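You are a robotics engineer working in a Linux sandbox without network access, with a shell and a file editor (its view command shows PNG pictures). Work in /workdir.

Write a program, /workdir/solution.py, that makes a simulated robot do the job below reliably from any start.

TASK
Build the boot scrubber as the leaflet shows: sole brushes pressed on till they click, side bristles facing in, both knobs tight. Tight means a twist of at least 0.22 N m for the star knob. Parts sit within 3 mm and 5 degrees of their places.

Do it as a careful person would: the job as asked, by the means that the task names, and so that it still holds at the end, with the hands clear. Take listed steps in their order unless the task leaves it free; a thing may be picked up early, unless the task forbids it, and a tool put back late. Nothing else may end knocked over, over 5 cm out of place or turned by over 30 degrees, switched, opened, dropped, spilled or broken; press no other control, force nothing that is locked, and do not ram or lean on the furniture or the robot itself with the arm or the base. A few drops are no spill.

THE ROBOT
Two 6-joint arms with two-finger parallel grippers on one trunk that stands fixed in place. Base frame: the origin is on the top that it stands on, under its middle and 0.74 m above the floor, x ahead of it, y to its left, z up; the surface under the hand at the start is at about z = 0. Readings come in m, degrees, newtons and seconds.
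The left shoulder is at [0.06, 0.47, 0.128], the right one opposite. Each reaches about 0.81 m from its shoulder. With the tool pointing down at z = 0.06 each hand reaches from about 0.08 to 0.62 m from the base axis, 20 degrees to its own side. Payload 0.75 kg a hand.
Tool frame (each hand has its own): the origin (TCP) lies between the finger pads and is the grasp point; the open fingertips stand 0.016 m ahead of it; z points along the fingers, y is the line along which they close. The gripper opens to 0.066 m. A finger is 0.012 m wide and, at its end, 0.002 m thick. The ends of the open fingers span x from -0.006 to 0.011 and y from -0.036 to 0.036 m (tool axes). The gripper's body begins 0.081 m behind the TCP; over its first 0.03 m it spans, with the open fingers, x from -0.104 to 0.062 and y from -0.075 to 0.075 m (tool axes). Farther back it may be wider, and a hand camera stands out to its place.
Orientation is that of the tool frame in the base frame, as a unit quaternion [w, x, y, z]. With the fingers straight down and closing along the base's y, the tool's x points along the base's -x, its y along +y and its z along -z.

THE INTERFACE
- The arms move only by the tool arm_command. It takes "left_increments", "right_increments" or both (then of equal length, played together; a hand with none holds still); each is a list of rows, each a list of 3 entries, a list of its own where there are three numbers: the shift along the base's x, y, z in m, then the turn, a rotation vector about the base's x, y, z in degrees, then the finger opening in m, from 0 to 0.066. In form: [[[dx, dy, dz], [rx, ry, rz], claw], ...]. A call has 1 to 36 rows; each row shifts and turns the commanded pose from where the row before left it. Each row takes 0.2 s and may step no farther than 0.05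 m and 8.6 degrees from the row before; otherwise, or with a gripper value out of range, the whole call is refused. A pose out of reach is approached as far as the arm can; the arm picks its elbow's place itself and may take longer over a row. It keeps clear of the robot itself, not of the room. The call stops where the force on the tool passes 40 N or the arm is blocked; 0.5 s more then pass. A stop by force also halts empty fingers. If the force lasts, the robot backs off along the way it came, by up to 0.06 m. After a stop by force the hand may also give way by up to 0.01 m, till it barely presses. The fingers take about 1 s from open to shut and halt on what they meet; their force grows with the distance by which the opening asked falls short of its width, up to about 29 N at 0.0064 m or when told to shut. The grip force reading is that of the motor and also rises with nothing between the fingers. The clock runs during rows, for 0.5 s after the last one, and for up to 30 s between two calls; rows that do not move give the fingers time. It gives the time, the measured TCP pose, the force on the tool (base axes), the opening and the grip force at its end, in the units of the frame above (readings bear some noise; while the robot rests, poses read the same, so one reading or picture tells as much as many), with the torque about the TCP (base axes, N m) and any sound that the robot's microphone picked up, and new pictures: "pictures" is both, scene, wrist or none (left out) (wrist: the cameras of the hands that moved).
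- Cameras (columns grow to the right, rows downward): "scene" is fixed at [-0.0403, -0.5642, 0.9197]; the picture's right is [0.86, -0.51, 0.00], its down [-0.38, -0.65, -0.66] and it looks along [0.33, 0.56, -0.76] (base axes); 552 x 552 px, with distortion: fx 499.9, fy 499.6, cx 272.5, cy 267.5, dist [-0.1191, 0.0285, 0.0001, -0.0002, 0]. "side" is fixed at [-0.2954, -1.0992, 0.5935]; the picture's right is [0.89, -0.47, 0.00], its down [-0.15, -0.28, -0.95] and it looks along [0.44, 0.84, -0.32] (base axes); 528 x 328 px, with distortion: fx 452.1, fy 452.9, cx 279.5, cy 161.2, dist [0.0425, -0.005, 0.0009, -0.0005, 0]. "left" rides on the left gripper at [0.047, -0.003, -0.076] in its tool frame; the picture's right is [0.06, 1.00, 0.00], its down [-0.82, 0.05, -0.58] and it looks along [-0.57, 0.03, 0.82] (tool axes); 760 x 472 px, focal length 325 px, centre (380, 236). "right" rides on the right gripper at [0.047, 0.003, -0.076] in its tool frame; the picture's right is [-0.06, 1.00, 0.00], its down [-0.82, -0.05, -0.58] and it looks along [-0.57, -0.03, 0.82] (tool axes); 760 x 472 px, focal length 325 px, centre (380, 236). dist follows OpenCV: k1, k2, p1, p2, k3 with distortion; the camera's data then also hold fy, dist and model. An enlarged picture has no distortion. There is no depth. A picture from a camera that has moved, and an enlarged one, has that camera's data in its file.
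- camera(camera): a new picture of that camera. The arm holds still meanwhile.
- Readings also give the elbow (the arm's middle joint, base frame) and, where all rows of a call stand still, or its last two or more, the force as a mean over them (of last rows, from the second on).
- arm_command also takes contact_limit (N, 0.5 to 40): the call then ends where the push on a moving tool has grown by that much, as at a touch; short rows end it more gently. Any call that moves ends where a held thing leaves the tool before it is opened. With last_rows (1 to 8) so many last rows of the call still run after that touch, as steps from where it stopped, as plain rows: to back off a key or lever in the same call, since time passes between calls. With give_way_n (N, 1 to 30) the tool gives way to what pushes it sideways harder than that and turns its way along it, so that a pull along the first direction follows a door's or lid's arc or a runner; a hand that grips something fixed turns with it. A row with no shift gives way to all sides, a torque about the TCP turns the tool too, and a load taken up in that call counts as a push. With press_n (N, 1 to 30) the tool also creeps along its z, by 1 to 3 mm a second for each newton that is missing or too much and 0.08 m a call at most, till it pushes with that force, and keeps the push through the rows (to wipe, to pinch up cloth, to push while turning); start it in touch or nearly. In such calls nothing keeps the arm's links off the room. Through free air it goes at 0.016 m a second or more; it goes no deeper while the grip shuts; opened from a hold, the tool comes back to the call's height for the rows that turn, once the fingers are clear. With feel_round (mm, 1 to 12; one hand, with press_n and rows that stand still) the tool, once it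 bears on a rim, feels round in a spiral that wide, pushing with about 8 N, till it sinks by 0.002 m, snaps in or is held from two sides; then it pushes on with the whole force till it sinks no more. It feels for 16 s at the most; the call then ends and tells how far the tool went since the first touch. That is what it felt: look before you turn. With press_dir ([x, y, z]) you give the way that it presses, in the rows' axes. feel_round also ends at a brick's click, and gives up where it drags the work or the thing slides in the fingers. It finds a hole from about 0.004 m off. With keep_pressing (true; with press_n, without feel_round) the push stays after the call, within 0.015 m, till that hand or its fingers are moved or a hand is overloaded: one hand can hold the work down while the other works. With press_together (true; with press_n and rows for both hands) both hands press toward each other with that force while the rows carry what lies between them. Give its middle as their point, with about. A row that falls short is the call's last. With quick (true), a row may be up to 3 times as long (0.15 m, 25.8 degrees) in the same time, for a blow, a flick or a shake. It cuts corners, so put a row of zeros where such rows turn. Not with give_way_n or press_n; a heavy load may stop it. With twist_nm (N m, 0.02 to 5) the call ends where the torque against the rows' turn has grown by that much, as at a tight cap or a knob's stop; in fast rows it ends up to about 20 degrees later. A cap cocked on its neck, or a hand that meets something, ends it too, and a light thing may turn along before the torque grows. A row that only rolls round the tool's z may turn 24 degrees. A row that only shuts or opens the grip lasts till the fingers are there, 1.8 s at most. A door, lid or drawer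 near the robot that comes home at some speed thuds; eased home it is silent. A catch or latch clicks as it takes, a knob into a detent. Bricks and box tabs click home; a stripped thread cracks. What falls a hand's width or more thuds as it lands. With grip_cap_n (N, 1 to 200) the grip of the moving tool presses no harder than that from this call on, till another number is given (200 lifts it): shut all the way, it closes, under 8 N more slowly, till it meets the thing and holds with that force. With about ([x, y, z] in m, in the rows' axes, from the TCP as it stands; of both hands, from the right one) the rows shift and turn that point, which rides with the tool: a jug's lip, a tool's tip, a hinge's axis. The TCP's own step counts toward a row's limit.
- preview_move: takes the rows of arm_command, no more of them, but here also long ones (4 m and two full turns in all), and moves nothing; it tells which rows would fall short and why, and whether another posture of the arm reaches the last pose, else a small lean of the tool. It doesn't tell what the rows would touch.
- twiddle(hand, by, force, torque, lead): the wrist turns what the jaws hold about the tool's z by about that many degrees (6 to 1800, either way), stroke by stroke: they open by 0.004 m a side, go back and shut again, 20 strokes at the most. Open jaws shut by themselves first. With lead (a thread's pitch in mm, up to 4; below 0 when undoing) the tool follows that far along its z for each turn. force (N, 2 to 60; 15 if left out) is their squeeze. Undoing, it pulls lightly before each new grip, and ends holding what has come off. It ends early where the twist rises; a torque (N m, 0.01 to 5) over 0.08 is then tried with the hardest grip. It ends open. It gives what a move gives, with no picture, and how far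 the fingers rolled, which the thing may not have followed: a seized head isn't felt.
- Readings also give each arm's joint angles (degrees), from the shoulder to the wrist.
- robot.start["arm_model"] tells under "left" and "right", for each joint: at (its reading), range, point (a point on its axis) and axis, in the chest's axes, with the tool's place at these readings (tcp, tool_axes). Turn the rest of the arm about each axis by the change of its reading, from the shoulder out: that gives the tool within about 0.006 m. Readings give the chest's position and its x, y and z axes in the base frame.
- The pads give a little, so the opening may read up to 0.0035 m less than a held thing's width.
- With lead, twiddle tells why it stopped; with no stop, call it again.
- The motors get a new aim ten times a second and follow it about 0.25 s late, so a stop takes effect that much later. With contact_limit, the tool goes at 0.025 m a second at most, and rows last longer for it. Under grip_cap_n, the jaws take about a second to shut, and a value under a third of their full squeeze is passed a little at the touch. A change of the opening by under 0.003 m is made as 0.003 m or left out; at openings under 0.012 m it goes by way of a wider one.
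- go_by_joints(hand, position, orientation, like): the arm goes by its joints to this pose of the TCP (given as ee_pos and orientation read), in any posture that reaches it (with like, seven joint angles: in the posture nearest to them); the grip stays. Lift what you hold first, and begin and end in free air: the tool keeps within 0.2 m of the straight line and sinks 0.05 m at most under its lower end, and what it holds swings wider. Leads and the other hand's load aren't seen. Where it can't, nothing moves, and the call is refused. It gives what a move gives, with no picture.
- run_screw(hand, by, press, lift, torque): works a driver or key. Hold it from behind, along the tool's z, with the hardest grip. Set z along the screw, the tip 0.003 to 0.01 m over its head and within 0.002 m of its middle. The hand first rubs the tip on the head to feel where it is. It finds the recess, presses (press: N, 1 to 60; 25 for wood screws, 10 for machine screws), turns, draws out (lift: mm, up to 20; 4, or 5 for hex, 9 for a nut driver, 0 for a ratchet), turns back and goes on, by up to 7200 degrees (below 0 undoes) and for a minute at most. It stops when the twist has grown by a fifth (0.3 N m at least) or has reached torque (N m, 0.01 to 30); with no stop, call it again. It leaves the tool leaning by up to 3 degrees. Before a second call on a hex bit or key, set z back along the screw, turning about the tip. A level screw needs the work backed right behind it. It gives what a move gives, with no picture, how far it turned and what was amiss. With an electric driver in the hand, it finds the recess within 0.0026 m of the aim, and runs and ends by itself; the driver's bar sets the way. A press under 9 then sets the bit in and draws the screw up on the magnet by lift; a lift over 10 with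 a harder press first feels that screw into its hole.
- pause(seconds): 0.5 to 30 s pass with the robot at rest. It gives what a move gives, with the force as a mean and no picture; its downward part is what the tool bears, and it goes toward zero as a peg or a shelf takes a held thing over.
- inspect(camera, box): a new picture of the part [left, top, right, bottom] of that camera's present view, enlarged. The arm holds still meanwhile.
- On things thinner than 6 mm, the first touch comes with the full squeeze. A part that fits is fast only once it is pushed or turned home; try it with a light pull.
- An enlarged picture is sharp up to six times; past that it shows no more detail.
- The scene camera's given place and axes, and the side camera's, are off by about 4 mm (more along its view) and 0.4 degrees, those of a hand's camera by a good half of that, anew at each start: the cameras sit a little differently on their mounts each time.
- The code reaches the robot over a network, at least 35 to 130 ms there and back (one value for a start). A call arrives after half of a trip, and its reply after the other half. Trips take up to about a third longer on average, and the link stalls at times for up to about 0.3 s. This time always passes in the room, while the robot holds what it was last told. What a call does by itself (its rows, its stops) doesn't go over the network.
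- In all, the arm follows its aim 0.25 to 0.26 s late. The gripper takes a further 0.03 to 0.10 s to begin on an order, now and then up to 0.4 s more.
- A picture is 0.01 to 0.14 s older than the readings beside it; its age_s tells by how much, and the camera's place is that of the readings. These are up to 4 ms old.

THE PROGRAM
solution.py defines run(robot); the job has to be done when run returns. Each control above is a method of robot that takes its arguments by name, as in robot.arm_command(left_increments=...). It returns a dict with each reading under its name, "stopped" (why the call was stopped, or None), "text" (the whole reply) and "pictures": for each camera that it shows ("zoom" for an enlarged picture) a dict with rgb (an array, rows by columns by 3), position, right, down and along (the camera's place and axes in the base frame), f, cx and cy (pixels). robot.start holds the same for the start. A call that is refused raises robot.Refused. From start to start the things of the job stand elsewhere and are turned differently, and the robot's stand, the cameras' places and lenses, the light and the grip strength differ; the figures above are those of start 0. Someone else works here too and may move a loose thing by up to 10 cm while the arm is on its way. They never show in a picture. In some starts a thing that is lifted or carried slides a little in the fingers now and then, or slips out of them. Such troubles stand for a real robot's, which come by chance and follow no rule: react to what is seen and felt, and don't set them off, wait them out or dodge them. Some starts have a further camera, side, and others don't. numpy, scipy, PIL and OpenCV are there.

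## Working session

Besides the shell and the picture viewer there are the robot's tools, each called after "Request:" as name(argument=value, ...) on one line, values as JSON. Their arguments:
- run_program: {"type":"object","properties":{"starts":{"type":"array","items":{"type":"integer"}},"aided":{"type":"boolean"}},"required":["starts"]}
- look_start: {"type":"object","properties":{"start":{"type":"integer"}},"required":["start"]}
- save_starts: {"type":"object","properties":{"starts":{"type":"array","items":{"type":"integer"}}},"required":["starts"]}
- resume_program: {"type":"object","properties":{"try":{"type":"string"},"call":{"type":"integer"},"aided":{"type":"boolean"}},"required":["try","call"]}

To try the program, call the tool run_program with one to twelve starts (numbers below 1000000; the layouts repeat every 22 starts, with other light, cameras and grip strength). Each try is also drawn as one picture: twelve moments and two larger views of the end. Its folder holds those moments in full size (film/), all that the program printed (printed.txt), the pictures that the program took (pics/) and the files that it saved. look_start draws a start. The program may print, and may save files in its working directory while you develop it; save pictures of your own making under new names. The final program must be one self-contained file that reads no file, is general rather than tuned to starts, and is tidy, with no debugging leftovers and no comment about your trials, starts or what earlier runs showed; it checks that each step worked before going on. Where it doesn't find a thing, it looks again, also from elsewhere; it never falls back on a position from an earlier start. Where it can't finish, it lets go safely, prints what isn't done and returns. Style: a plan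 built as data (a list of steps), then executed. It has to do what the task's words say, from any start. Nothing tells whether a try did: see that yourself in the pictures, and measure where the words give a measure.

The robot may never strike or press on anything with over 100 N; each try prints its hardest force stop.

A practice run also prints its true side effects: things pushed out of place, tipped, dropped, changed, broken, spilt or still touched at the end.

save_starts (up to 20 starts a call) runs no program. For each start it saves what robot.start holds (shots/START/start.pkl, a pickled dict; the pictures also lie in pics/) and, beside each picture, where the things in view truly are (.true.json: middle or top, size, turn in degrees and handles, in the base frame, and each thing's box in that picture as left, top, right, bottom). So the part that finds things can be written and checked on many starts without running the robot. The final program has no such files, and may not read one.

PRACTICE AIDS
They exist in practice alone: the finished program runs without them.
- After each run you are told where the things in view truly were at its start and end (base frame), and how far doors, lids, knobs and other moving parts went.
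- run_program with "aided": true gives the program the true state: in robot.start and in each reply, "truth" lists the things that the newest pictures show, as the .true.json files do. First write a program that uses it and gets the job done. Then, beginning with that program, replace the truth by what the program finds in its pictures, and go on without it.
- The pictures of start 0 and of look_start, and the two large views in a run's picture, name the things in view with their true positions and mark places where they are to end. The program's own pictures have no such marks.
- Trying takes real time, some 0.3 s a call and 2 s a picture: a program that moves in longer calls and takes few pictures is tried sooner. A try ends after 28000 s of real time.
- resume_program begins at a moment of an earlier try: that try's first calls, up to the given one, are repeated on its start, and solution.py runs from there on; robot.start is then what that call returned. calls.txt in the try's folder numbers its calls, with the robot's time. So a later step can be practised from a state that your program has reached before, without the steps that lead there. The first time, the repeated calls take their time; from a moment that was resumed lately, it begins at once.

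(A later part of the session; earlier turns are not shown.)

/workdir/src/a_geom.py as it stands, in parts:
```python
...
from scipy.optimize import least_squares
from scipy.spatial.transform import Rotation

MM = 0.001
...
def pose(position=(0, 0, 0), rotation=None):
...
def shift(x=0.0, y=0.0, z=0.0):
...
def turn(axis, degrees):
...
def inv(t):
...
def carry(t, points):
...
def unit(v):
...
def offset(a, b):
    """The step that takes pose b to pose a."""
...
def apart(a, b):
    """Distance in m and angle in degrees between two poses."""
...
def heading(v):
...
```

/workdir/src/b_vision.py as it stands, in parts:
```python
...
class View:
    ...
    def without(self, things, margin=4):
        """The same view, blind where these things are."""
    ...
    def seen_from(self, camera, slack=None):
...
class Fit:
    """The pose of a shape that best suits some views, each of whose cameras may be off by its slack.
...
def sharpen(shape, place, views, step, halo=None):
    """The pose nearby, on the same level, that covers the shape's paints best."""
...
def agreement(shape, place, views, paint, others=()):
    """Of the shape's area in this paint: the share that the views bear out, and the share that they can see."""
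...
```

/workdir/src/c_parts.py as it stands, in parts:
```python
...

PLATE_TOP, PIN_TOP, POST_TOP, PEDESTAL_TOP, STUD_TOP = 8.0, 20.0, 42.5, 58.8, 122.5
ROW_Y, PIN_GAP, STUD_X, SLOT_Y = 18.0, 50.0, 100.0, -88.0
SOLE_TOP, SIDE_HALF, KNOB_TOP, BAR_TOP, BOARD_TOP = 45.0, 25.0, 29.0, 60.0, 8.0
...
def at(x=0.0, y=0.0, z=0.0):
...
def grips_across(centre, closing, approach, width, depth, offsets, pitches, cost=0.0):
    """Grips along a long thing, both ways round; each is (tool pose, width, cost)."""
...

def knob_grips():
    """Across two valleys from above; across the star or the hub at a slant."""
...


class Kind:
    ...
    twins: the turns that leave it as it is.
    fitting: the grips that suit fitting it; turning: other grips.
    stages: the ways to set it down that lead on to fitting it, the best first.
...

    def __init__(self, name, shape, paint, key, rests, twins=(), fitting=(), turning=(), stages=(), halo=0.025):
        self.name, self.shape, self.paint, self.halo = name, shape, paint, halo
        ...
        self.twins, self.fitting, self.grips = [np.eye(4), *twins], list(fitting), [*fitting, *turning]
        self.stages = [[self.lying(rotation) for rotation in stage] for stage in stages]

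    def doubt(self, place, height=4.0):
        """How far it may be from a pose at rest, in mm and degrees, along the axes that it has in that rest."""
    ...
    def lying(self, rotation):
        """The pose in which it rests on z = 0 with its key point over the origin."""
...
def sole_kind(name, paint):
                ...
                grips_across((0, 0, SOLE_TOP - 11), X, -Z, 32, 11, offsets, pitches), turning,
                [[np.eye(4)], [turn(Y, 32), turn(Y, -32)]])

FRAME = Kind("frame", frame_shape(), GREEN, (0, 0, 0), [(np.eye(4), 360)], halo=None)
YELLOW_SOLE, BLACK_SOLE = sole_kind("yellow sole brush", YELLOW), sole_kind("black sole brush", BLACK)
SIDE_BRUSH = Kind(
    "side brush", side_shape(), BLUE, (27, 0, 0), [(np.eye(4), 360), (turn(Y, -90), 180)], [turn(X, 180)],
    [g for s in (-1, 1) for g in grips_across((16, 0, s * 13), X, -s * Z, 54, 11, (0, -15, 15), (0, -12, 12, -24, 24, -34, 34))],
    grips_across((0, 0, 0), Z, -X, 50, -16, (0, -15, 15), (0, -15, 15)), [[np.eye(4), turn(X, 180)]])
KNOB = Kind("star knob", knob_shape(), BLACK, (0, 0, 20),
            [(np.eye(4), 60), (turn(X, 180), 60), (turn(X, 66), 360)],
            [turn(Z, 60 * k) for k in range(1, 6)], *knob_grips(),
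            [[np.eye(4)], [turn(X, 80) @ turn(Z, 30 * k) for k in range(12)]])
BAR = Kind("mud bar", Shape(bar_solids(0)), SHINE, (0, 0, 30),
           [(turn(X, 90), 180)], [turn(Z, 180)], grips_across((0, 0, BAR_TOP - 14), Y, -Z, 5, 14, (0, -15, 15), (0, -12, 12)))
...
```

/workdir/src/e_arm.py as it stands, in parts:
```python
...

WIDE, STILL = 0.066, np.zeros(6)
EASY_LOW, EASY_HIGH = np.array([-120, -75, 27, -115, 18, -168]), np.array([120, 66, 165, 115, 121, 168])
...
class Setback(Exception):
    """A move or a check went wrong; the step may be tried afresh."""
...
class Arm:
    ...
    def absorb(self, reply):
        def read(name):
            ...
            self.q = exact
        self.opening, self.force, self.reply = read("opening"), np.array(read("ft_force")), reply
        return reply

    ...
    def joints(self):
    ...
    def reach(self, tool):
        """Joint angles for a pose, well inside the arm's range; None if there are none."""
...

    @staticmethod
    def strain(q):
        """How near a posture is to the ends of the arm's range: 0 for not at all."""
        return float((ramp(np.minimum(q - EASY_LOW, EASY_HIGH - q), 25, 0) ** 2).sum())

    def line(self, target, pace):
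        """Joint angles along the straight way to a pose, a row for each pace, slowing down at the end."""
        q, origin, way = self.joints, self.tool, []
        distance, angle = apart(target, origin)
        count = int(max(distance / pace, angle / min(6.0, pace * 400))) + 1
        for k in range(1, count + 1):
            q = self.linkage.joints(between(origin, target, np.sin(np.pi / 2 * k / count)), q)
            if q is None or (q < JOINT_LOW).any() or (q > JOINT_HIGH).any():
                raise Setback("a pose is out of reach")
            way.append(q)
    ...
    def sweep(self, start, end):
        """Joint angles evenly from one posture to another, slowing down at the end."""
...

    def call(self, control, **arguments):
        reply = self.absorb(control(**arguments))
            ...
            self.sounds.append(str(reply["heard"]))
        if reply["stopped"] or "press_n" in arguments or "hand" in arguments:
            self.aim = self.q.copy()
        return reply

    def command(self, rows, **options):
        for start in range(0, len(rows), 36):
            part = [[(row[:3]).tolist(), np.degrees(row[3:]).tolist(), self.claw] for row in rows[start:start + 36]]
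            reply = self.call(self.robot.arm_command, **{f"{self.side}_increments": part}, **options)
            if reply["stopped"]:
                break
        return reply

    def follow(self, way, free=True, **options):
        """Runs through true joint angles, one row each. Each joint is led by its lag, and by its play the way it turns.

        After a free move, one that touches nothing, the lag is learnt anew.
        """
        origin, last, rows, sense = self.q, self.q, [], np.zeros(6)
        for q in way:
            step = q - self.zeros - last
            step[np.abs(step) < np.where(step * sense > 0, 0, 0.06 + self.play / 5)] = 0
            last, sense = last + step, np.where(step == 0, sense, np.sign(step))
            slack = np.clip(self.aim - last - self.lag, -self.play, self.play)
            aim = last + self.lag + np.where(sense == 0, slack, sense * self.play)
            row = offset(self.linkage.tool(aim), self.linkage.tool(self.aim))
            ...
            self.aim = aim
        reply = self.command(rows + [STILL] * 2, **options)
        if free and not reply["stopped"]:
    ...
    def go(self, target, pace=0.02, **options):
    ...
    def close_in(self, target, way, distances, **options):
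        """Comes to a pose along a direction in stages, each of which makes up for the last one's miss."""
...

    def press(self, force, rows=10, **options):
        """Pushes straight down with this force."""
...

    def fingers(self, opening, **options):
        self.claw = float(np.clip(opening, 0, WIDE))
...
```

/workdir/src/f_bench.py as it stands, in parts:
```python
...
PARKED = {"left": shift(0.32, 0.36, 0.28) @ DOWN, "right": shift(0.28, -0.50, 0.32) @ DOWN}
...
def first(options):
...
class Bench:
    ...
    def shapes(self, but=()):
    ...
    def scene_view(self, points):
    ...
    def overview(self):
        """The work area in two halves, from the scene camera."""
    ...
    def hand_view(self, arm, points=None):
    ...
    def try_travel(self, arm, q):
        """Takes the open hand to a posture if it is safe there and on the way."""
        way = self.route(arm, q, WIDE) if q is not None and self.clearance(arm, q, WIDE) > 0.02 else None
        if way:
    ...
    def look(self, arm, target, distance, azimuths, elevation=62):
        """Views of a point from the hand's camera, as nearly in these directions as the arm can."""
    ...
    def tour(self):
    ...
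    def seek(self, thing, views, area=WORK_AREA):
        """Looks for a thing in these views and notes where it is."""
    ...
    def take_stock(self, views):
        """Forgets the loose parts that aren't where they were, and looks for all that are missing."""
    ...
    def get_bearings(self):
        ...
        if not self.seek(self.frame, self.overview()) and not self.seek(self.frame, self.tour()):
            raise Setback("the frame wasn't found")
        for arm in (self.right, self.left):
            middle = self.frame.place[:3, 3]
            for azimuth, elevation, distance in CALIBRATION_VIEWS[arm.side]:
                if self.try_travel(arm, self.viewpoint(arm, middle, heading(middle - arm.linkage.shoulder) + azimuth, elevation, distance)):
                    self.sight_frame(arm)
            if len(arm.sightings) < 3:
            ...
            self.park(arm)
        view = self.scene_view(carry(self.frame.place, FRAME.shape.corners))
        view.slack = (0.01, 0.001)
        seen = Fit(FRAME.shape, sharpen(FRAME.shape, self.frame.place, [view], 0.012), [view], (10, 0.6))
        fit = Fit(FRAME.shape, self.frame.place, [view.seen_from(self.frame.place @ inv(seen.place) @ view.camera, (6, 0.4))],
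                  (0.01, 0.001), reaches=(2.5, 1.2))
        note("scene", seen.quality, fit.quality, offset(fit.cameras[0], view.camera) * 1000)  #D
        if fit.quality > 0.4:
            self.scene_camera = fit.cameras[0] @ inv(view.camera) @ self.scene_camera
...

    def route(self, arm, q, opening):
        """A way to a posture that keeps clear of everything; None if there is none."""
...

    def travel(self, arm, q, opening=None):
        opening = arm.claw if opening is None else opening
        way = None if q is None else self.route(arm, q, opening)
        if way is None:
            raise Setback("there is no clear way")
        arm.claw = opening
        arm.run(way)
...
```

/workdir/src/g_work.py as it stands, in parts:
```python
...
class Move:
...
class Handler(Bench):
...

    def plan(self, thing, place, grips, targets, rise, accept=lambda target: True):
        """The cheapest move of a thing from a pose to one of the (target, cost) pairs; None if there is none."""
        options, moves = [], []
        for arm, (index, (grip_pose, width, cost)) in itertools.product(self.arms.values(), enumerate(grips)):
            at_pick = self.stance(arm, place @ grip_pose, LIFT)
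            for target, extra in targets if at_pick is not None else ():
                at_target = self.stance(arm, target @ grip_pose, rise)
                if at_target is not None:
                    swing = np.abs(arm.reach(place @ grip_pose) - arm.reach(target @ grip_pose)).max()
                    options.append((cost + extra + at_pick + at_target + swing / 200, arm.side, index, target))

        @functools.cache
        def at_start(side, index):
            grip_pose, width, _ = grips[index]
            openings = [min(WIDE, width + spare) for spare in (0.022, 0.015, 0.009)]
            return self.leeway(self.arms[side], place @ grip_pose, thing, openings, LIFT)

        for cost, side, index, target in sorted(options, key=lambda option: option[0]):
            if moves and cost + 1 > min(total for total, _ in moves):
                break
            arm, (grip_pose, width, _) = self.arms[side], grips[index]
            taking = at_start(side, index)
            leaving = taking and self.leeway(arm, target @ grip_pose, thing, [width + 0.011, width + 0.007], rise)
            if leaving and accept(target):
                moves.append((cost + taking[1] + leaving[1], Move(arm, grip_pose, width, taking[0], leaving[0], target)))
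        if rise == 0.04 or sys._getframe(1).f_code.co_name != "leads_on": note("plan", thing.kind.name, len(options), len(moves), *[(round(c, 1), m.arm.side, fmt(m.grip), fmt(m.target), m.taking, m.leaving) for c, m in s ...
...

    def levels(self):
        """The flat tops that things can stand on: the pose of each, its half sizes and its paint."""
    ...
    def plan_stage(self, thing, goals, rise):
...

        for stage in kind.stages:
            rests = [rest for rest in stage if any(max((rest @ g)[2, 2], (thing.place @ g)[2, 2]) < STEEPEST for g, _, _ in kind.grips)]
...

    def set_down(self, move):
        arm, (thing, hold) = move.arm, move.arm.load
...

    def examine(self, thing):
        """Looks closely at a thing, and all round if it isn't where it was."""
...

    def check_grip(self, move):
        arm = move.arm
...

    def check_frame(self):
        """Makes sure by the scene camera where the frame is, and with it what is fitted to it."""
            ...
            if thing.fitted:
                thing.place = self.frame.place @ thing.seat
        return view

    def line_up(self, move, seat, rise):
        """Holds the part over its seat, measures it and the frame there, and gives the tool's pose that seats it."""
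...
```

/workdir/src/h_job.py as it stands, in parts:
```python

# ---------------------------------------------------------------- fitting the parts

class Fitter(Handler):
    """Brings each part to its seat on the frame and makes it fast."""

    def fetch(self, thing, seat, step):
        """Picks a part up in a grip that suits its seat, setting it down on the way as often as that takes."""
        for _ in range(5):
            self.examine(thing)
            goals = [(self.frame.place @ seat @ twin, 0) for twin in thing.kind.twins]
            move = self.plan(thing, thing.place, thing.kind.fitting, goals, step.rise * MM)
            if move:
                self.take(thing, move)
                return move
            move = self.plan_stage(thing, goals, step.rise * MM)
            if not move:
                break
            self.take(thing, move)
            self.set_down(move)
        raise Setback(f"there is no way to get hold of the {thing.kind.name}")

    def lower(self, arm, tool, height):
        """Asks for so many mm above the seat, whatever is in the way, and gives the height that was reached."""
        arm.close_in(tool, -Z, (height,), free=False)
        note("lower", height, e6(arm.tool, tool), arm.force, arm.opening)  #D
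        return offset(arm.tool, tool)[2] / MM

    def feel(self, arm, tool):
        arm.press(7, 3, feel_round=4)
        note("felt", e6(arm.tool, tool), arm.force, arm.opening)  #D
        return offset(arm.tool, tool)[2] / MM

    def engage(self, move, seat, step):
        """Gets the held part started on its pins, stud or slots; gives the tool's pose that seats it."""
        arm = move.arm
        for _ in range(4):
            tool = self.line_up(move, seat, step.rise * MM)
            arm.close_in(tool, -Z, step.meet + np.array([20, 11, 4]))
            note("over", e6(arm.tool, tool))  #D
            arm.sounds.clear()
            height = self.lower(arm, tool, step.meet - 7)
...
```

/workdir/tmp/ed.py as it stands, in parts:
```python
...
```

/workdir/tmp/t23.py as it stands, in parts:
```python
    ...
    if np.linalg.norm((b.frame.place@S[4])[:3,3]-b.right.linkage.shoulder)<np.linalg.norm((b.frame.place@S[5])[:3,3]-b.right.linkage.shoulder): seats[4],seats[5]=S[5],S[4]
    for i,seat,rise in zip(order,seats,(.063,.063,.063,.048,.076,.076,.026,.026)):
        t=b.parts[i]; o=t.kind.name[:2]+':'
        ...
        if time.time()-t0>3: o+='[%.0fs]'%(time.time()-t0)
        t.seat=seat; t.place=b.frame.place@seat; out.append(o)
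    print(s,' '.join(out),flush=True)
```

```bash
cd /workdir; cp -r src tmp/src_021; cat > tmp/e40.py <<'EOF'
from ed import *
sub('/workdir/src/a_geom.py','from scipy.spatial','from scipy.sparse.csgraph import dijkstra\nfrom scipy.spatial')
sub(P,'8.0, 20.0, 42.5, 58.8, 122.5','8.0, 20.0, 42.5, 59.5, 122.2')
# ---- arm
sub(A,'''        if reply["stopped"] or "press_n" in arguments or "hand" in arguments:
            self.aim = self.q.copy()
        return reply

    def command(self, rows, **options):
        for start in range(0, len(rows), 36):
            part = [[(row[:3]).tolist(), np.degrees(row[3:]).tolist(), self.claw] for row in rows[start:start + 36]]
            reply = self.call(self.robot.arm_command, **{f"{self.side}_increments": part}, **options)
            if reply["stopped"]:
                break
        return reply
''','@@')
span(A,'    def call(self, control','    def follow(','''    def command(self, rows, **options):
        for start in range(0, len(rows), 36):
            part = [[row[:3].tolist(), np.degrees(row[3:]).tolist(), self.claw] for row in rows[start:start + 36]]
            reply = self.absorb(self.robot.arm_command(**{f"{self.side}_increments": part}, **options))
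            if reply.get("heard"):
                self.sounds.append(str(reply["heard"]))
            if reply["stopped"] or "press_n" in options:
                self.aim = self.q + self.lag
            if reply["stopped"]:
                break
        return reply

    def aim_at(self, aim):
        """The rows that take the joints' aim to a new one."""
        row = offset(self.linkage.tool(aim), self.linkage.tool(self.aim))
        count = int(max(np.linalg.norm(row[:3]) / 0.049, np.degrees(np.linalg.norm(row[3:])) / 8.5)) + 1
        self.aim = aim
        return [row / count] * count

''')
span(A,'            aim = last + self.lag + np.where(sense == 0','        reply = self.command(rows + [STILL] * 2','''            rows += self.aim_at(last + self.lag + np.where(sense == 0, slack, sense * self.play))
''')
sub(A,'''        self.opening, self.force, self.reply = read("opening"), np.array(read("ft_force")), reply
''','''        self.opening, self.twist = read("opening"), -self.reading[:3, 2] @ read("moment")
        self.force = np.array(read("ft_force"))  #D
''')
span(A,'    def press(self','    def fingers(','''    def press(self, force, rows=(STILL,) * 10, **options):
        """Pushes straight down with this force."""
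        return self.command(list(rows), press_n=force, press_dir=[0, 0, -1], **options)

    @property
    def wound(self):
        """The wrist's roll in degrees, rising the way that a screw is tightened."""
        return self.q[5] * self.linkage.mirror

    def roll(self, degrees, **options):
        """Turns the wrist alone, the way that a screw is tightened."""
        count = int(abs(degrees) / 8) + 1
        row = np.r_[0, 0, 0, self.linkage.tool(self.aim)[:3, 2] * np.radians(degrees / count)]
        self.aim = self.aim + ROLL * degrees * self.linkage.mirror
        return self.command([row] * count + [STILL] * 2, **options)

    def centre_on(self, q):
        """Aims all joints but the roll at a posture with no lead for their play, which a rolling wrist shakes out."""
        self.command(self.aim_at(np.where(ROLL, self.aim, q - self.zeros + self.lag)))

''')
sub(A,'WIDE, STILL = 0.066, np.zeros(6)','WIDE, STILL, ROLL = 0.066, np.zeros(6), np.eye(6)[5]')
# ---- routes
span(B,'    def route(self','    def travel(','''    def route(self, arm, q, opening, effort):
        """A way to a posture that keeps clear of everything, found within so many tries; None if none is."""
        start, hub = arm.joints, arm.reach(PARKED[arm.side])

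        def gap(posture):
            return self.clearance(arm, posture, max(opening, arm.opening), load=arm.load)

        ends = [(arm.linkage.tool(posture), gap(posture) - MM) for posture in (start, q)]

        def safe(posture):
            tool = arm.linkage.tool(posture)
            return gap(posture) > min(0.015, *(least + 0.1 * apart(tool, end)[0] for end, least in ends))

        @functools.cache
        def clear(i, j):
            way = [stops[i], *arm.sweep(stops[i], stops[j])]
            postures = [posture for a, b in itertools.pairwise(way) for posture in ((a + b) / 2, b)]
            return all(safe(posture) for posture in self.chance.permutation(postures))

        def above(tool, height):
            inward = unit((arm.linkage.shoulder - tool[:3, 3]) * (1, 1, 0))
            return first(arm.reach(pose(height * Z + back * inward) @ tool) for back in (0, 0.04, 0.08))

        stops = [start, q]
        if clear(0, 1):
            return arm.sweep(start, q)
        blends = self.chance.dirichlet((0.6, 0.6, 0.6), effort) @ [start, q, hub] + self.chance.normal(0, 10, (effort, 6))
        spare = [hub, *(above(end, height) for end, _ in ends for height in (0.03, 0.07, 0.12)), *np.clip(blends, EASY_LOW, EASY_HIGH)]
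        stops += [posture for posture in spare if posture is not None and safe(posture)]
        lengths = np.abs(np.array(stops)[:, None] - stops) @ (1, 1, 1, 0.5, 0.5, 0.2) + 20
        for _ in range(effort):
            path, after = [0], dijkstra(lengths, indices=1, return_predecessors=True)[1]
            while path[-1] not in (1, -9999):
                path.append(after[path[-1]])
            if path[-1] != 1:
                break
            blocked = first(leg for leg in itertools.pairwise(path) if not clear(*leg))
            if blocked is None:
                note("route", len(path), _)  #D
                return [posture for i, j in itertools.pairwise(path) for posture in arm.sweep(stops[i], stops[j])]
            lengths[blocked] = lengths[blocked[::-1]] = np.inf
        return None

''')
sub(B,'self.route(arm, q, WIDE) if','self.route(arm, q, WIDE, 12) if')
sub(B,'way = None if q is None else self.route(arm, q, opening)','way = None if q is None else self.route(arm, q, opening, 20) or self.route(arm, q, opening, 120)')
sub(B,'''        if way is None:
            raise Setback("there is no clear way")''','''        if way is None:
            note("noway", arm.side, arm.joints, q); keep(self, q=q)  #D
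            raise Setback("there is no clear way")''')
# ---- bearings
sub(B,'''            raise Setback("the frame wasn't found")
        for arm in (self.right, self.left):
            middle''','''            raise Setback("the frame wasn't found")
        found = self.frame.place
        for arm in self.arms.values():
            arm.sightings = []
        for arm in (self.right, self.left):
            middle''')
sub(B,'''        view = self.scene_view(carry(self.frame.place, FRAME.shape.corners))
        view.slack = (0.01, 0.001)
''','''        view = self.scene_view(carry(self.frame.place, FRAME.shape.corners))
        still = Fit(FRAME.shape, found, [view], FRAME.doubt(found))
        note("still", still.quality, e6(still.place, found))  #D
        if still.quality < 0.3 or apart(still.place, found)[0] > 0.008:
            raise Setback("the frame has moved")
        view.slack = (0.01, 0.001)
''')
# ---- handling
span(W,'    def examine(self','    def check_grip(','''    def look_round(self, thing, arm, elevation=62):
        """Views of a thing from two opposite sides."""
        if thing.kind is KNOB:
            distance, across = 0.2, heading(thing.middle - arm.linkage.shoulder) + 90
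        else:
            distance, across = 0.27, heading(thing.place[:3, 0 if thing.kind is BAR else 1]) + 90
        return self.look(arm, thing.middle, distance, (across, across + 180), elevation)

    def still_perched(self, thing):
        """Whether a thing that was left on the frame or on another part is still there; measures it anew if so."""
        shape, others = thing.kind.shape, self.shapes((thing,))
        on_frame = (np.abs(carry(inv(self.frame.place), thing.middle)[:2]) < FRAME.shape.box[1][:2]).all()
        if not on_frame or (thing.kind is not BAR and carry(thing.place, shape.corners)[:, 2].min() < 0.015):
            return False
        fit = Fit(shape, sharpen(shape, thing.place, thing.views, 0.008), thing.views, (5, 5), others)
        note("perched", fit.quality, fit.place)  #D
        thing.place = fit.place
        return fit.quality > 0.4 and agreement(shape, fit.place, thing.views, thing.kind.paint, others)[0] > 0.6

    def examine(self, thing):
        """Looks closely at a thing, and all round if it isn't where it was."""
        for attempt in range(3):
            if thing.place is None:
                self.take_stock(self.overview() + (self.tour() if attempt else []))
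            if thing.place is not None:
                middle, thing.views = thing.middle, self.look_round(thing, self.nearest_arm(thing))
                area = [(v - 0.05, v + 0.05) for v in middle[:2]]
                found = thing.views and (self.still_perched(thing) or self.seek(thing, thing.views, area))
                snap(thing.kind.name[:5], thing.views, [(thing.kind.shape, thing.place)] if found else [], middle)  #D
                if found:
                    return self.ground(thing)
                thing.place = None
        raise Setback(f"the {thing.kind.name} wasn't found")

    def grasp(self, thing, move):
        """Checks from just above that the thing is still there, and grips it."""
        arm, kind = move.arm, thing.kind
        self.make_room(arm)
        self.travel(arm, arm.reach(thing.place @ move.grip @ shift(z=-BACK_OFF)), WIDE)
        views = [self.hand_view(arm)] + [view.seen_from(view.camera, (1.5, 0.3)) for view in thing.views]
        fit = Fit(kind.shape, thing.place, views, kind.doubt(thing.place, 0.3), self.shapes((thing,)), (6, 3, 1.5))
        note("pre", fit.place, fit.qualities, e6(fit.place, thing.place))  #D
        snap("pre", views[:1], [(kind.shape, fit.place)])  #D
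        if fit.qualities[0] < 0.3:
            thing.place = None
            raise Setback(f"the {kind.name} has moved")
        thing.place, tool = fit.place, fit.place @ move.grip
        arm.claw = move.taking
        arm.close_in(tool, tool[:3, 2], (36, 26))
        arm.close_in(tool, tool[:3, 2], (0,), free=False, contact_limit=20)
        miss = offset(inv(tool) @ arm.tool, np.eye(4))
        note("at grip", miss * 1000, arm.force)  #D
        if np.linalg.norm(miss[:3]) > 0.006:
            raise Setback(f"the fingers didn't get round the {kind.name}")
        arm.fingers(0)
        note("shut", arm.opening, move.width, arm.force, e6(arm.tool, tool))  #D
        return inv(move.grip @ shift(miss[0], 0, miss[2]))

    def take(self, thing, move):
        arm = move.arm
        arm.load = thing, self.grasp(thing, move)
        self.last_move, move.source = move, thing.place
        self.check_grip(move)
        arm.go(raised(arm.tool, LIFT), 0.012)
        thing.place = None
        note("lifted", arm.opening, arm.force)  #D
        self.check_grip(move)

''')
span(W,'    def check_grip(','    def check_frame(','''    @staticmethod
    def check_grip(move):
        if not max(0.0008, move.width - 0.009) < move.arm.opening < move.width + 0.005:
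            raise Setback("the part isn't held as it should be")

    @staticmethod
    def let_go(move):
        arm, (thing, hold) = move.arm, move.arm.load
        thing.place, arm.load = arm.tool @ hold, None
        arm.fingers(move.leaving)
        note("let go", thing.place, arm.force, arm.sounds)  #D
        arm.go(arm.tool @ shift(z=-BACK_OFF), 0.01)

''')
sub(W,'''                thing.place = self.frame.place @ thing.seat
        return view
''','''                thing.place = self.frame.place @ thing.seat
''')
span(W,'    def line_up(',None,'''    def measure(self, thing, guess, views, doubt, axes):
        """Fits the frame and a part near it to views by a hand and one by the scene camera, all as the first view has them."""
        shape, others = thing.kind.shape, self.shapes((self.frame, thing))
        views = [*views, self.scene_view(np.vstack([carry(self.frame.place, FRAME.shape.corners), carry(guess, shape.corners)]))]
        frame = Fit(FRAME.shape, self.frame.place, [view.without([(shape, guess)], 8).seen_from(view.camera, (2, 0.2) if k else (0.01, 0.001))
                                                    for k, view in enumerate(views)], ((3, 3, 1), (0.3, 0.3, 1)), others, (6, 3, 1.5))
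        views = [view.seen_from(frame.cameras[k], (0.3, 0.01) if k else (0.5, 0.05)) for k, view in enumerate(views)]
        part = Fit(shape, guess, views, doubt, others + [(FRAME.shape, frame.place)], axes=axes)
        note("measure", frame.qualities, e6(frame.place, self.frame.place), part.qualities, e6(inv(axes) @ part.place, inv(axes) @ guess))  #D
        snap("hover", [v.seen_from(c) for v, c in zip(views, part.cameras)], [(shape, part.place), (FRAME.shape, frame.place)])  #D
        if frame.quality < 0.3:
            raise Setback("the frame has moved")
        return frame, part

    def line_up(self, move, seat, rise):
        """Holds the part over its seat, measures it and the frame there, and gives the tool's pose that seats it."""
        arm, (thing, hold) = move.arm, move.arm.load
        self.check_frame()
        self.travel(arm, arm.reach(raised(self.frame.place @ seat, rise) @ inv(hold)))
        self.check_grip(move)
        frame, part = self.measure(thing, arm.tool @ hold, [self.hand_view(arm)], IN_HAND_DOUBT, arm.tool)
        arm.load = thing, inv(arm.tool) @ part.place
        return frame.place @ seat @ inv(arm.load[1])
''')
open(J,'w').write('''

# ---------------------------------------------------------------- fitting the parts

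TIGHT_ENOUGH, STROKE, KNOB_OPENING = 0.38, 240, 0.054


class Fitter(Handler):
    """Brings each part to its seat on the frame and makes it fast."""

    def __init__(self, robot):
        super().__init__(robot)
        self.placed, self.last_move = {}, None

    def fetch(self, thing, seat, step):
        """Picks a part up in a grip that suits its seat, setting it down on the way as often as that takes."""
        for _ in range(5):
            self.examine(thing)
            goals = [(self.frame.place @ seat @ twin, 0) for twin in thing.kind.twins]
            move = self.plan(thing, thing.place, thing.kind.fitting, goals, step.rise * MM)
            if move:
                self.take(thing, move)
                return move
            move = self.plan_stage(thing, goals, step.rise * MM)
            if not move:
                break
            self.take(thing, move)
            self.set_down(move)
        raise Setback(f"there is no way to get hold of the {thing.kind.name}")

    # ---- ways of joining; tool is the pose of the tool that seats the held part

    @staticmethod
    def height(arm, tool):
        return offset(arm.tool, tool)[2] / MM

    def engage(self, arm, tool, meet):
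        """Whether the held part could be started on its pins, stud or slots, which it meets so many mm above its seat."""
        arm.close_in(tool, -Z, meet + np.array([20, 11, 4]))
        note("over", e6(arm.tool, tool))  #D
        arm.sounds.clear()
        arm.close_in(tool, -Z, (meet - 7,), free=False)
        note("lower", meet - 7, e6(arm.tool, tool), arm.force, arm.opening)  #D
        if self.height(arm, tool) > meet - 3.5:
            arm.press(7, [STILL] * 3, feel_round=4)
            note("felt", e6(arm.tool, tool), arm.force, arm.opening)  #D
        return self.height(arm, tool) < meet - 3.5 and np.linalg.norm(offset(arm.tool, tool)[:2]) < 0.006

    def click_home(self, arm, tool):
        if self.height(arm, tool) > 2:
            arm.close_in(tool, -Z, (0,), free=False)
        for force in (16, 30, 30, 30):
            if "snap" not in arm.sounds:
                arm.press(force, give_way_n=2)
                note("press", force, e6(arm.tool, tool), arm.force, arm.sounds)  #D
        arm.press(1, give_way_n=1)
        note("eased", e6(arm.tool, tool), arm.force, arm.sounds)  #D
        return "snap" in arm.sounds

    def slide_home(self, arm, tool):
        """Pushes the part down gently, rocking it about the upright and then about its thin axis where it sticks."""
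        heights = [self.height(arm, tool)]
        for force, rock in ((6, 0), (6, 0), (8, 0.7), (8, 1.3), (12, 1.3)):
            rows = [np.r_[0, 0, 0, np.radians(rock * way) * Z] for way in (1, 1, 1, -1, -1, -1, -1, -1, -1, 1, 1, 1)]
            arm.press(force, rows + [STILL] * 6, give_way_n=2)
            heights.append(self.height(arm, tool))
            note("slid", force, rock, e6(arm.tool, tool), arm.force, arm.opening)  #D
            if heights[-1] < 2.5 and heights[-2] - heights[-1] < 0.5:
                break
        arm.press(1, give_way_n=1)
        note("eased", e6(arm.tool, tool), arm.force, arm.sounds)  #D
        return heights[-1] < 3.5

    def roll_range(self, arm, knob):
        """How far the wrist may be wound back and forth from where it is, as two of its readings."""
        ends = []
        for way in (-10, 10):
            end = arm.wound
            while abs(end + way) < 168 and self.clearance(
                    arm, arm.joints + ROLL * (end + way - arm.wound) * arm.linkage.mirror, KNOB_OPENING, (knob,)) > 0.006:
                end += way
            ends.append(end)
        return ends

    def start_thread(self, arm, tool):
        room = self.roll_range(arm, arm.load[0])[1] - arm.wound
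        arm.roll(min(room, STROKE), twist_nm=0.15)
        note("started", room, e6(arm.tool, tool), arm.force, arm.twist)  #D
        arm.press(1, give_way_n=1)
        return True

    def regrip(self, move, posture, degrees):
        """Lets go of the knob, winds the wrist back by whole lobes, and grips it again."""
        arm, middle = move.arm, move.arm.linkage.tool(posture)
        arm.centre_on(posture)
        arm.fingers(KNOB_OPENING)
        for swings in ((-degrees,), (60, -60), (60, -60)):
            for swing in swings:
                arm.roll(swing)
            arm.lag = np.where(ROLL, arm.lag, arm.lag + 0.8 * (arm.aim - arm.q - arm.lag))
            note("back", e6(arm.tool, middle)[:3])  #D
            if apart(arm.tool, middle)[0] < 0.0035:
                break
            arm.centre_on(posture)
        arm.fingers(0)
        self.check_grip(move)

    def tighten(self, knob):
        """Turns a knob stroke by stroke till it meets its seat, and on in small steps till the twist is enough."""
        move = self.plan(knob, knob.place, KNOB.fitting, [(knob.place, 0)], 0.02)
        if not move:
            raise Setback("there is no way to get hold of the star knob")
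        arm = move.arm
        self.grasp(knob, move)
        self.check_grip(move)
        keep(self, arm=arm.side)  #D
        middle, (least, most), idle = knob.place @ move.grip, self.roll_range(arm, knob), []
        middle[2, 3] = (self.frame.place @ STUD_ENDS[0] @ move.grip)[2, 3] + 0.002
        posture = arm.linkage.joints(middle, arm.joints)
        note("range", least, most, arm.wound)  #D
        for _ in range(int(3600 / np.clip(most - least - 60, 60, STROKE))):
            met = arm.roll(min(most - arm.wound, STROKE), twist_nm=0.12)["stopped"]
            note("stroke", arm.wound, e6(arm.tool, middle)[:3], arm.force, arm.twist, arm.opening, met and met[:30])  #D
            if not met:
                idle.append(arm.twist)
            enough = TIGHT_ENOUGH + np.clip(np.median(idle or [0.05]), 0, 0.15)
            for _ in range(12 if met else 0):
                if arm.twist < enough and arm.wound < most:
                    arm.roll(3)
                    note("nip", arm.wound, arm.twist, arm.sounds)  #D
            if arm.twist >= enough:
                arm.fingers(KNOB_OPENING)
                arm.go(arm.tool @ shift(z=-BACK_OFF), 0.01)
                knob.place = pose(knob.place[:3, 3], (arm.tool @ inv(move.grip))[:3, :3])
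                return
            self.regrip(move, posture, min(STROKE, (arm.wound - least) // 60 * 60))
        raise Setback("the star knob didn't get tight")

    # ---- steps

    def put_on(self, step):
        """Fetches a part, joins it to a free seat and lets go of it."""
        self.take_stock(self.overview())
        seats = [seat for seat in step.seats if all(apart(seat, part.seat)[0] > 0.02 for part in self.placed.values())]
        seat = max(seats, key=lambda seat: np.linalg.norm((self.frame.place @ seat)[:3, 3] - self.right.linkage.shoulder))
        thing = min((part for part in self.parts if part.kind is step.kind and not part.fitted),
                    key=lambda part: 2 if part.place is None else -part.place[2, 2])
        move = self.fetch(thing, seat, step)
        seat = min((seat @ twin for twin in thing.kind.twins), key=lambda seat: apart(self.frame.place @ seat, move.target)[1])
        keep(self, seat=seat, step=PLAN.index(step))  #D
        self.join(move, seat, step)

    def join(self, move, seat, step):
        arm, thing = move.arm, move.arm.load[0]
        for _ in range(5):
            try:
                tool = self.line_up(move, seat, step.rise * MM)
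                if self.engage(arm, tool, step.meet) and step.join(self, arm, tool):
                    self.placed[step], thing.seat = thing, seat
                    return self.let_go(move)
            except Setback as trouble:
                note("trouble", trouble)  #D
                if thing.fitted:
                    raise
            self.check_grip(move)
            sunk = (self.frame.place @ seat)[2, 3] + (step.meet + 12) * MM - (arm.tool @ arm.load[1])[2, 3]
            arm.go(raised(arm.tool, max(sunk, 0)), 0.008)
        raise Setback(f"the {thing.kind.name} wouldn't go on")

    def check_seat(self, step, highest):
        """Looks whether a step's part sits in its place, so many mm above it at the most; if not, it counts as loose."""
        thing, arm = self.placed[step], self.last_move.arm
        seat = min(step.seats, key=lambda seat: apart(seat, thing.seat)[0])
        guess = self.frame.place @ thing.seat if thing.place is None else thing.place
        thing.place = guess
        thing.views = self.look_round(thing, arm, 50)
        self.park(arm)
        frame, part = self.measure(thing, guess, thing.views, ((2, 2, 4), (2, 2, 10 if thing.kind is KNOB else 2)), self.frame.place)
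        found = inv(frame.place) @ part.place
        miss = min((offset(found, seat @ twin) for twin in thing.kind.twins), key=lambda miss: abs(miss[5]))
        askew = np.degrees(np.linalg.norm(miss[3:5 if thing.kind is KNOB else 6]))
        note("SEAT", thing.kind.name, part.quality, miss * np.repeat([1000, 57.3], 3))  #D
        thing.place, thing.seat = self.frame.place @ found, found
        if part.quality < 0.25 or np.linalg.norm(miss[:2]) > 0.004 or miss[2] > highest * MM or askew > 5 + highest / 2:
            del self.placed[step]
            thing.seat = None
            raise Setback(f"the {thing.kind.name} isn't in its place")

    def carry_out(self, step):
        self.check_frame()
        if step not in self.placed:
            self.put_on(step)
        if step.kind is KNOB:
            self.check_seat(step, 10)
            self.tighten(self.placed[step])
        self.check_seat(step, 3)

    def recover(self):
        """Puts back what is still held, and gets the hands clear."""
        for arm in self.arms.values():
            if arm.load:
                move = self.last_move
                try:
                    self.check_grip(move)
                    move.target, move.leaving = move.source, move.taking
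                    self.set_down(move)
                except Setback:
                    if arm.load:
                        arm.load[0].place, arm.load = None, None
            if apart(arm.tool, PARKED[arm.side])[0] > 0.03:
                arm.fingers(max(arm.claw, arm.opening + 0.012))
                backs = (arm.linkage.joints(arm.tool @ shift(z=-back), arm.joints) for back in (0.05, 0.025, 0))
                arm.follow(arm.sweep(arm.joints, first(backs)))
                self.park(arm)

    def persist(self, action, *arguments):
        """Whether an action could be brought off within a few tries."""
        for _ in range(5):
            try:
                action(*arguments)
                return True
            except (Setback, self.robot.Refused) as trouble:
                note("SETBACK", trouble)  #D
                print("Setback:", trouble)
            try:
                self.recover()
            except (Setback, self.robot.Refused) as trouble:
                note("SETBACK in recover", trouble)  #D
                print("Setback:", trouble)
        return False


# ---------------------------------------------------------------- the plan

class Step:
    """One part to fit. meet: its height over its seat, in mm, where it first touches; rise: where it is lined up."""

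    def __init__(self, what, kind, seats, join, meet, rise):
        self.what, self.kind, self.seats, self.join, self.meet, self.rise = what, kind, seats, join, meet, rise


OUTER_PINS = [at(s * PIN_GAP, ROW_Y, PLATE_TOP) for s in (-1, 1)]
FACING_IN = [at(s * STUD_X, ROW_Y, PEDESTAL_TOP + SIDE_HALF) @ turn(Z, 90 + 90 * s) for s in (-1, 1)]
STUD_ENDS = [at(s * STUD_X, ROW_Y, PEDESTAL_TOP + 2 * SIDE_HALF) for s in (-1, 1)]
PLAN = [
    Step("yellow sole brush on the middle pins", YELLOW_SOLE, [at(0, ROW_Y, PLATE_TOP)], Fitter.click_home, 12, 63),
    Step("first black sole brush on outer pins", BLACK_SOLE, OUTER_PINS, Fitter.click_home, 12, 63),
    Step("second black sole brush on outer pins", BLACK_SOLE, OUTER_PINS, Fitter.click_home, 12, 63),
    Step("mud bar in its slots", BAR, [at(0, SLOT_Y, PLATE_TOP)], Fitter.slide_home, 34.5, 60),
    Step("first side brush on its stud", SIDE_BRUSH, FACING_IN, Fitter.slide_home, 62.7, 88),
    Step("second side brush on its stud", SIDE_BRUSH, FACING_IN, Fitter.slide_home, 62.7, 88),
    Step("first star knob tight", KNOB, STUD_ENDS, Fitter.start_thread, 13, 40),
    Step("second star knob tight", KNOB, STUD_ENDS, Fitter.start_thread, 13, 40),
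]


def run(robot):
    fitter, to_do = Fitter(robot), list(PLAN)
    if fitter.persist(fitter.get_bearings):
        while to_do and fitter.persist(fitter.carry_out, to_do[0]):
            print("Done:", to_do.pop(0).what)
    for step in to_do:
        print("Not done:", step.what)
''')
EOF
cd tmp && python e40.py && cd .. && python - <<'EOF'
import sys; sys.path.insert(0,'/workdir/tmp')
from dev import *
import time
from t37 import R,worst
b,m=restore(Fitter,R,'020_start13',127); arm=b.left; mv=b.last_move
q=arm.reach(raised(mv.target,.063)@inv(arm.load[1])); print(q)
if q is not None:
    for e in (20,120):
        t0=time.time(); w=b.route(arm,q,0,e); print(w and len(w),time.time()-t0)
b,m=restore(Fitter,R,'020_start13',min(int(f[-7:-4]) for f in glob.glob('runs/020_start13/k*.pkl') if int(f[-7:-4])>320)); 
L=read_log('runs/020_start13'); arm=b.right; arm.absorb(L[324][2]); q=arm.reach(PARKED['right'])
for e in (20,20,120):
    t0=time.time(); w=b.route(arm,q,0.066,e); print(w and len(w),time.time()-t0)
L=read_log('runs/021_start0')
for i in (2,6,40,41,45,50): print(L[i][2]['left_moment'], -arm.__class__.__dict__ .__len__()*0, L[i][2]['left_orientation'])
EOF
```

```text
[ 60.7517  25.3683  76.7601  -0.1187  77.7682 -26.6968]
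None 1.3136405944824219
127:0 route 3 25
16 1.960442304611206
327:0 route 3 3
23 0.20517325401306152
327:0 route 3 4
27 0.22973871231079102
327:0 route 3 2
24 0.4538891315460205
[0.38, -0.08, 0.03] 0 [0.014, 0.969, -0.247, -0.016]
[0.41, -0.19, 0.04] 0 [0.011, 0.969, -0.246, -0.016]
[-0.46, -0.11, -0.16] 0 [-0.02, 0.978, 0.204, -0.038]
[0.05, -0.06, 0.18] 0 [-0.02, 0.978, 0.202, -0.039]
[0.21, -0.02, 0.39] 0 [-0.016, 0.989, 0.141, -0.039]
[0.21, 0.08, 0.61] 0 [-0.012, 0.997, 0.061, -0.042]
```

```bash
cd /workdir; cat > tmp/e41.py <<'EOF'
from ed import *
span(W,'    def plan(self','    def levels(','''    def plan(self, thing, place, grips, targets, rise, accept=lambda target: True):
        """The cheapest move of a thing from a pose to one of the (target, cost) pairs; None if there is none."""
        picks = [(grips[index][2] + at_pick, arm, index) for arm in self.arms.values() for index in range(len(grips))
                 for at_pick in [self.stance(arm, place @ grips[index][0], LIFT)] if at_pick is not None]
        accepted = functools.cache(lambda k: accept(targets[k][0]))
        best, limit, least = None, np.inf, min(extra for _, extra in targets)
        for at_pick, arm, index in sorted(picks, key=lambda option: option[0]):
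            grip_pose, width, _ = grips[index]
            openings = [min(WIDE, width + spare) for spare in (0.022, 0.015, 0.009)]
            taking = at_pick + least < limit and self.leeway(arm, place @ grip_pose, thing, openings, LIFT)
            if not taking:
                continue
            posture = arm.reach(place @ grip_pose)
            options = [(at_pick + taking[1] + extra + at_target + np.abs(arm.reach(target @ grip_pose) - posture).max() / 200, k)
                       for k, (target, extra) in enumerate(targets)
                       for at_target in [self.stance(arm, target @ grip_pose, rise)] if at_target is not None]
            for cost, k in sorted(options):
                target = targets[k][0]
                leaving = cost < limit and self.leeway(arm, target @ grip_pose, thing, [width + 0.011, width + 0.007], rise)
                if leaving and cost + leaving[1] < limit + 0.5 and accepted(k):
                    best, limit = Move(arm, grip_pose, width, taking[0], leaving[0], target), cost + leaving[1] - 0.5
        if rise == 0.04 or sys._getframe(1).f_code.co_name != "leads_on": note("plan", thing.kind.name, len(picks), *([round(limit, 1), best.arm.side, fmt(best.grip), fmt(best.target), best.taking, best.leaving] if best else []))  #D
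        return best

''')
span(W,'        for stage in kind.stages:','    def set_down(','''        as_it_lies = [kind.lying(pose(rotation=thing.place[:3, :3]))]
        for stage, grips in [*((stage, kind.grips) for stage in kind.stages), (as_it_lies, kind.grips + kind.leaning)]:
            rests = [rest for rest in stage if any(max((rest @ g)[2, 2], (thing.place @ g)[2, 2]) < STEEPEST for g, _, _ in grips)]
            places = self.free_places(thing, rests[:4], levels) if rests else []
            note("stage", len(rests), len(places))  #D
            for count in (150, 600):
                batch = places[:count // 3] + places[count // 3::len(places) // count + 1]
                move = batch and self.plan(thing, thing.place, grips, batch, 0.04, leads_on)
                if move:
                    return move
        return None

''')
sub(P,'''def knob_grips():''','''def leaning_grips(centre, closing, approach, width):
    """Grips across a long thing with the hand leaning to one side, the fingertips level with the centre on average."""
    slants = [(turn(np.cross(closing, approach), lean)[:3, :3], 3 + abs(lean) / 10) for lean in (-20, 20, -30, 30)]
    return [g for slant, cost in slants
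            for g in grips_across(centre, slant @ closing, slant @ approach, width + 3, 0, (0, -15, 15), (0, -15, 15), cost)]


def knob_grips():''')
sub(P,'''    fitting: the grips that suit fitting it; turning: other grips.''','''    fitting: the grips that suit fitting it; turning: other grips; leaning: grips that get it away from a wall.''')
sub(P,'turning=(), stages=(), halo=0.025):','turning=(), stages=(), leaning=(), halo=0.025):')
sub(P,'''        self.stages = [[self.lying(rotation) for rotation in stage] for stage in stages]''','''        self.stages, self.leaning = [[self.lying(rotation) for rotation in stage] for stage in stages], list(leaning)''')
sub(P,'''                [[np.eye(4)], [turn(Y, 32), turn(Y, -32)]])''','''                [[np.eye(4)], [turn(Y, 32), turn(Y, -32)]],
                leaning_grips((0, 0, 22), X, -Z, 34) + [g for s in (-1, 1) for g in leaning_grips((0, 0, 22.5), Z, s * X, 45)])''')
sub(P,'''(0, -15, 15), (0, -15, 15)), [[np.eye(4), turn(X, 180)]])''','''(0, -15, 15), (0, -15, 15)), [[np.eye(4), turn(X, 180)]],
    leaning_grips((14, 0, 0), Z, -X, 50) + [g for s in (-1, 1) for g in leaning_grips((16, 0, s * 5), X, -s * Z, 54)])''')
EOF
cd tmp; python e41.py; sed -i 's/S=\[at(0,18,7).*/S=[s.seats[k] for s,k in zip(PLAN,(0,1,0,0,1,0,1,0))]/; s/(.063,.063,.063,.048,.076,.076,.026,.026)/[s.rise*MM for s in PLAN]/' t23.py
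sed -i 's/^        t.seat=seat; t.place=b.frame.place@seat; out.append(o)/        t.seat=seat; t.place=b.frame.place@seat\n        if t.kind is KNOB:\n            pl=raised(t.place,.007); m=b.plan(t,pl,KNOB.fitting,[(pl,0)],.02); o+="+"+(m.arm.side[0] if m else "FAIL")\n        out.append(o)/' t23.py
(timeout 560 python t23.py 0 2 4 6 8 10 12 14 16 18 20 > o1.txt 2>&1 &) ; timeout 560 python t23.py 1 3 5 7 9 11 13 15 17 19 21 > o2.txt 2>&1; sleep 15; cat o1.txt o2.txt | sed 's/([0-9,-]*)//g' | sort -n
```

```text
0 ye:lL bl:L bl:L mu:L si:rL si:R st:L+l st:L+l
1 ye:L bl:lL[6s] bl:lL[4s] mu:L si:rL si:R st:lL+FAIL st:L+l
2 ye:L bl:lL bl:lL[4s] mu:L si:rL[3s] si:R st:L+FAIL st:L+l
3 ye:L bl:lL[3s] bl:lL[4s] mu:L si:rL si:R st:FAIL[4s]+l st:L+l
4 ye:L bl:lL[4s] bl:lL mu:L si:rL si:R st:L+l st:L+l
5 ye:L bl:L bl:lL[3s] mu:L si:L si:R st:L+l st:L+l
6 ye:L bl:L bl:lL mu:L si:rR si:R st:L+l st:L+l
7 ye:lL[4s] bl:lL bl:lL mu:L si:R si:R st:L+l st:L+l
8 ye:lL bl:lL[4s] bl:lL[4s] mu:L si:rL si:R st:lL+l st:L+l
9 ye:L bl:L bl:lL mu:L si:R si:R st:FAIL[4s]+l st:L+l
10 ye:L bl:L bl:lL[4s] mu:L si:rL[7s] si:R st:llL[3s]+l st:L+l
11 ye:lL bl:lL[4s] bl:lL[5s] mu:L si:rL[9s] si:R st:L+l st:L+l
12 ye:lL bl:lL[3s] bl:lL[3s] mu:L si:R si:R st:L+l st:L+l
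13 ye:L bl:lL bl:lL[4s] mu:L si:R si:R st:L+l st:L+l
14 ye:L bl:lL[5s] bl:lL[3s] mu:L si:L si:R st:L+FAIL st:L+l
15 ye:lL bl:lL[4s] bl:L mu:L si:rL si:R st:lL+l st:L+l
16 ye:lL bl:lL bl:lL[4s] mu:L si:L si:L st:L+l st:L+l
17 ye:llll[5s] bl:lL[9s] bl:L mu:L si:rL si:R st:FAIL[32s]+l st:L+l
18 ye:L bl:lL[4s] bl:lL[5s] mu:L si:L si:rR st:L+l st:L+l
19 ye:lL bl:L bl:lL mu:L si:rR si:R st:L+l st:L+l
20 ye:L bl:L bl:lL mu:L si:L si:R st:llL[3s]+l st:L+l
21 ye:lL bl:L bl:llL[5s] mu:L si:R si:R st:L+l st:L+l
```

```bash
cd /workdir/tmp; cat > e42.py <<'EOF'
from ed import *
sub(W,'def plan(self, thing, place, grips, targets, rise, accept=lambda target: True):','def plan(self, thing, place, grips, targets, rise, accept=lambda target: True, lift=LIFT):')
sub(W,'self.stance(arm, place @ grips[index][0], LIFT)','self.stance(arm, place @ grips[index][0], lift)')
sub(W,'thing, openings, LIFT)','thing, openings, lift)')
sub(J,'[(knob.place, 0)], 0.02)','[(knob.place, 0)], 0, lift=0)')
EOF
python e42.py; sed -i 's/\[(pl,0)\],.02)/[(pl,0)],0,lift=0)/' t23.py; cat > t40.py <<'EOF'
import sys,time,io; sys.path.insert(0,'/workdir/tmp')
from dev import *
from t37 import worst
import collections
S=[s.seats[k] for s,k in zip(PLAN,(0,1,0,0,1,0,1,0))]
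for s,i in ((3,5),(9,5),(17,5),(17,0)):
    b=true_bench(Handler,s,1 if s%2 else -1)
    if i==5:
        for j,seat in zip([0,3,4,7,1,2],S): b.parts[j].seat=seat; b.parts[j].place=b.frame.place@seat
    t=b.parts[i]; print(s,t.kind.name,fmt(t.place)); arm=b.left; out=[]
    for g,w,c in t.kind.grips+t.kind.leaning:
        tool=t.place@g
        if tool[2,2]>STEEPEST: continue
        st=b.stance(arm,tool,LIFT)
        if st is None: out.append((-99,'reach')); continue
        keepp=t.place; t.place=None
        out.append((*worst(b,arm,arm.reach(tool),w+.009,None),round(c,1),round(np.degrees(np.arccos(-tool[2,2]))))); t.place=keepp
    print(len(out),sum(o[0]==-99 for o in out),sorted(out,key=lambda o:-o[0])[:5])
EOF
python t40.py; python t23.py 17
```

```text
3 star knob <518.7 385.6 10.1|y-2.0 t65.0>
32 13 [(0, 4, 'board', 0.5, 31), (-1, 4, 'star knob', 1, 20), (-1, 5, 'star knob', 1, 20), (-5, 5, 'star knob', 0.5, 37), (-5, 4, 'star knob', 0.5, 44)]
9 star knob <183.0 489.0 0.9|y106.0 t0.0>
78 32 [(5, 3, 'wall', 0.5, 25), (2, 3, 'wall', 0.5, 35), (1, 5, 'self0', 1, 25), (1, 5, 'self0', 1, 35), (0, 3, 'self0', 0.0, 0)]
17 star knob <501.0 429.0 29.1|y2.0 t180.0>
48 20 [(18, 4, 'table', 1, 45), (16, 4, 'table', 1, 45), (16, 4, 'table', 1, 45), (16, 4, 'table', 1, 45), (15, 3, 'board', 1, 45)]
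17 yellow sole brush <312.3 488.9 17.8|y-169.0 t92.0>
140 25 [(7, 5, 'table', 5.0, 18), (7, 4, 'table', 5.0, 18), (7, 5, 'table', 5.8, 18), (7, 4, 'table', 5.8, 18), (7, 5, 'table', 5.8, 18)]
17 ye:l(32,51,0)l(29,51,0)l(29,51,0)l(28,51,0)[4s] bl:l(39,34,8)L[9s] bl:L mu:L si:r(39,-14,0)L si:R st:FAIL[32s]+l st:L+l
```

```bash
cd /workdir/tmp; python - <<'EOF'
from dev import *
ims=[]
for s in (3,9,17):
    st=pickle.load(open(f'/workdir/shots/{s}/start.pkl','rb')); p=st['pictures']['scene']
    ims.append(cv2.resize(p['rgb'][110:330,90:380],None,fx=1.8,fy=1.8,interpolation=cv2.INTER_CUBIC))
save('/workdir/tmp/o.jpg',np.clip(255*(tile(ims,3)/255.)**.7,0,255).astype(np.uint8))
EOF
```

```text
(no output)
```

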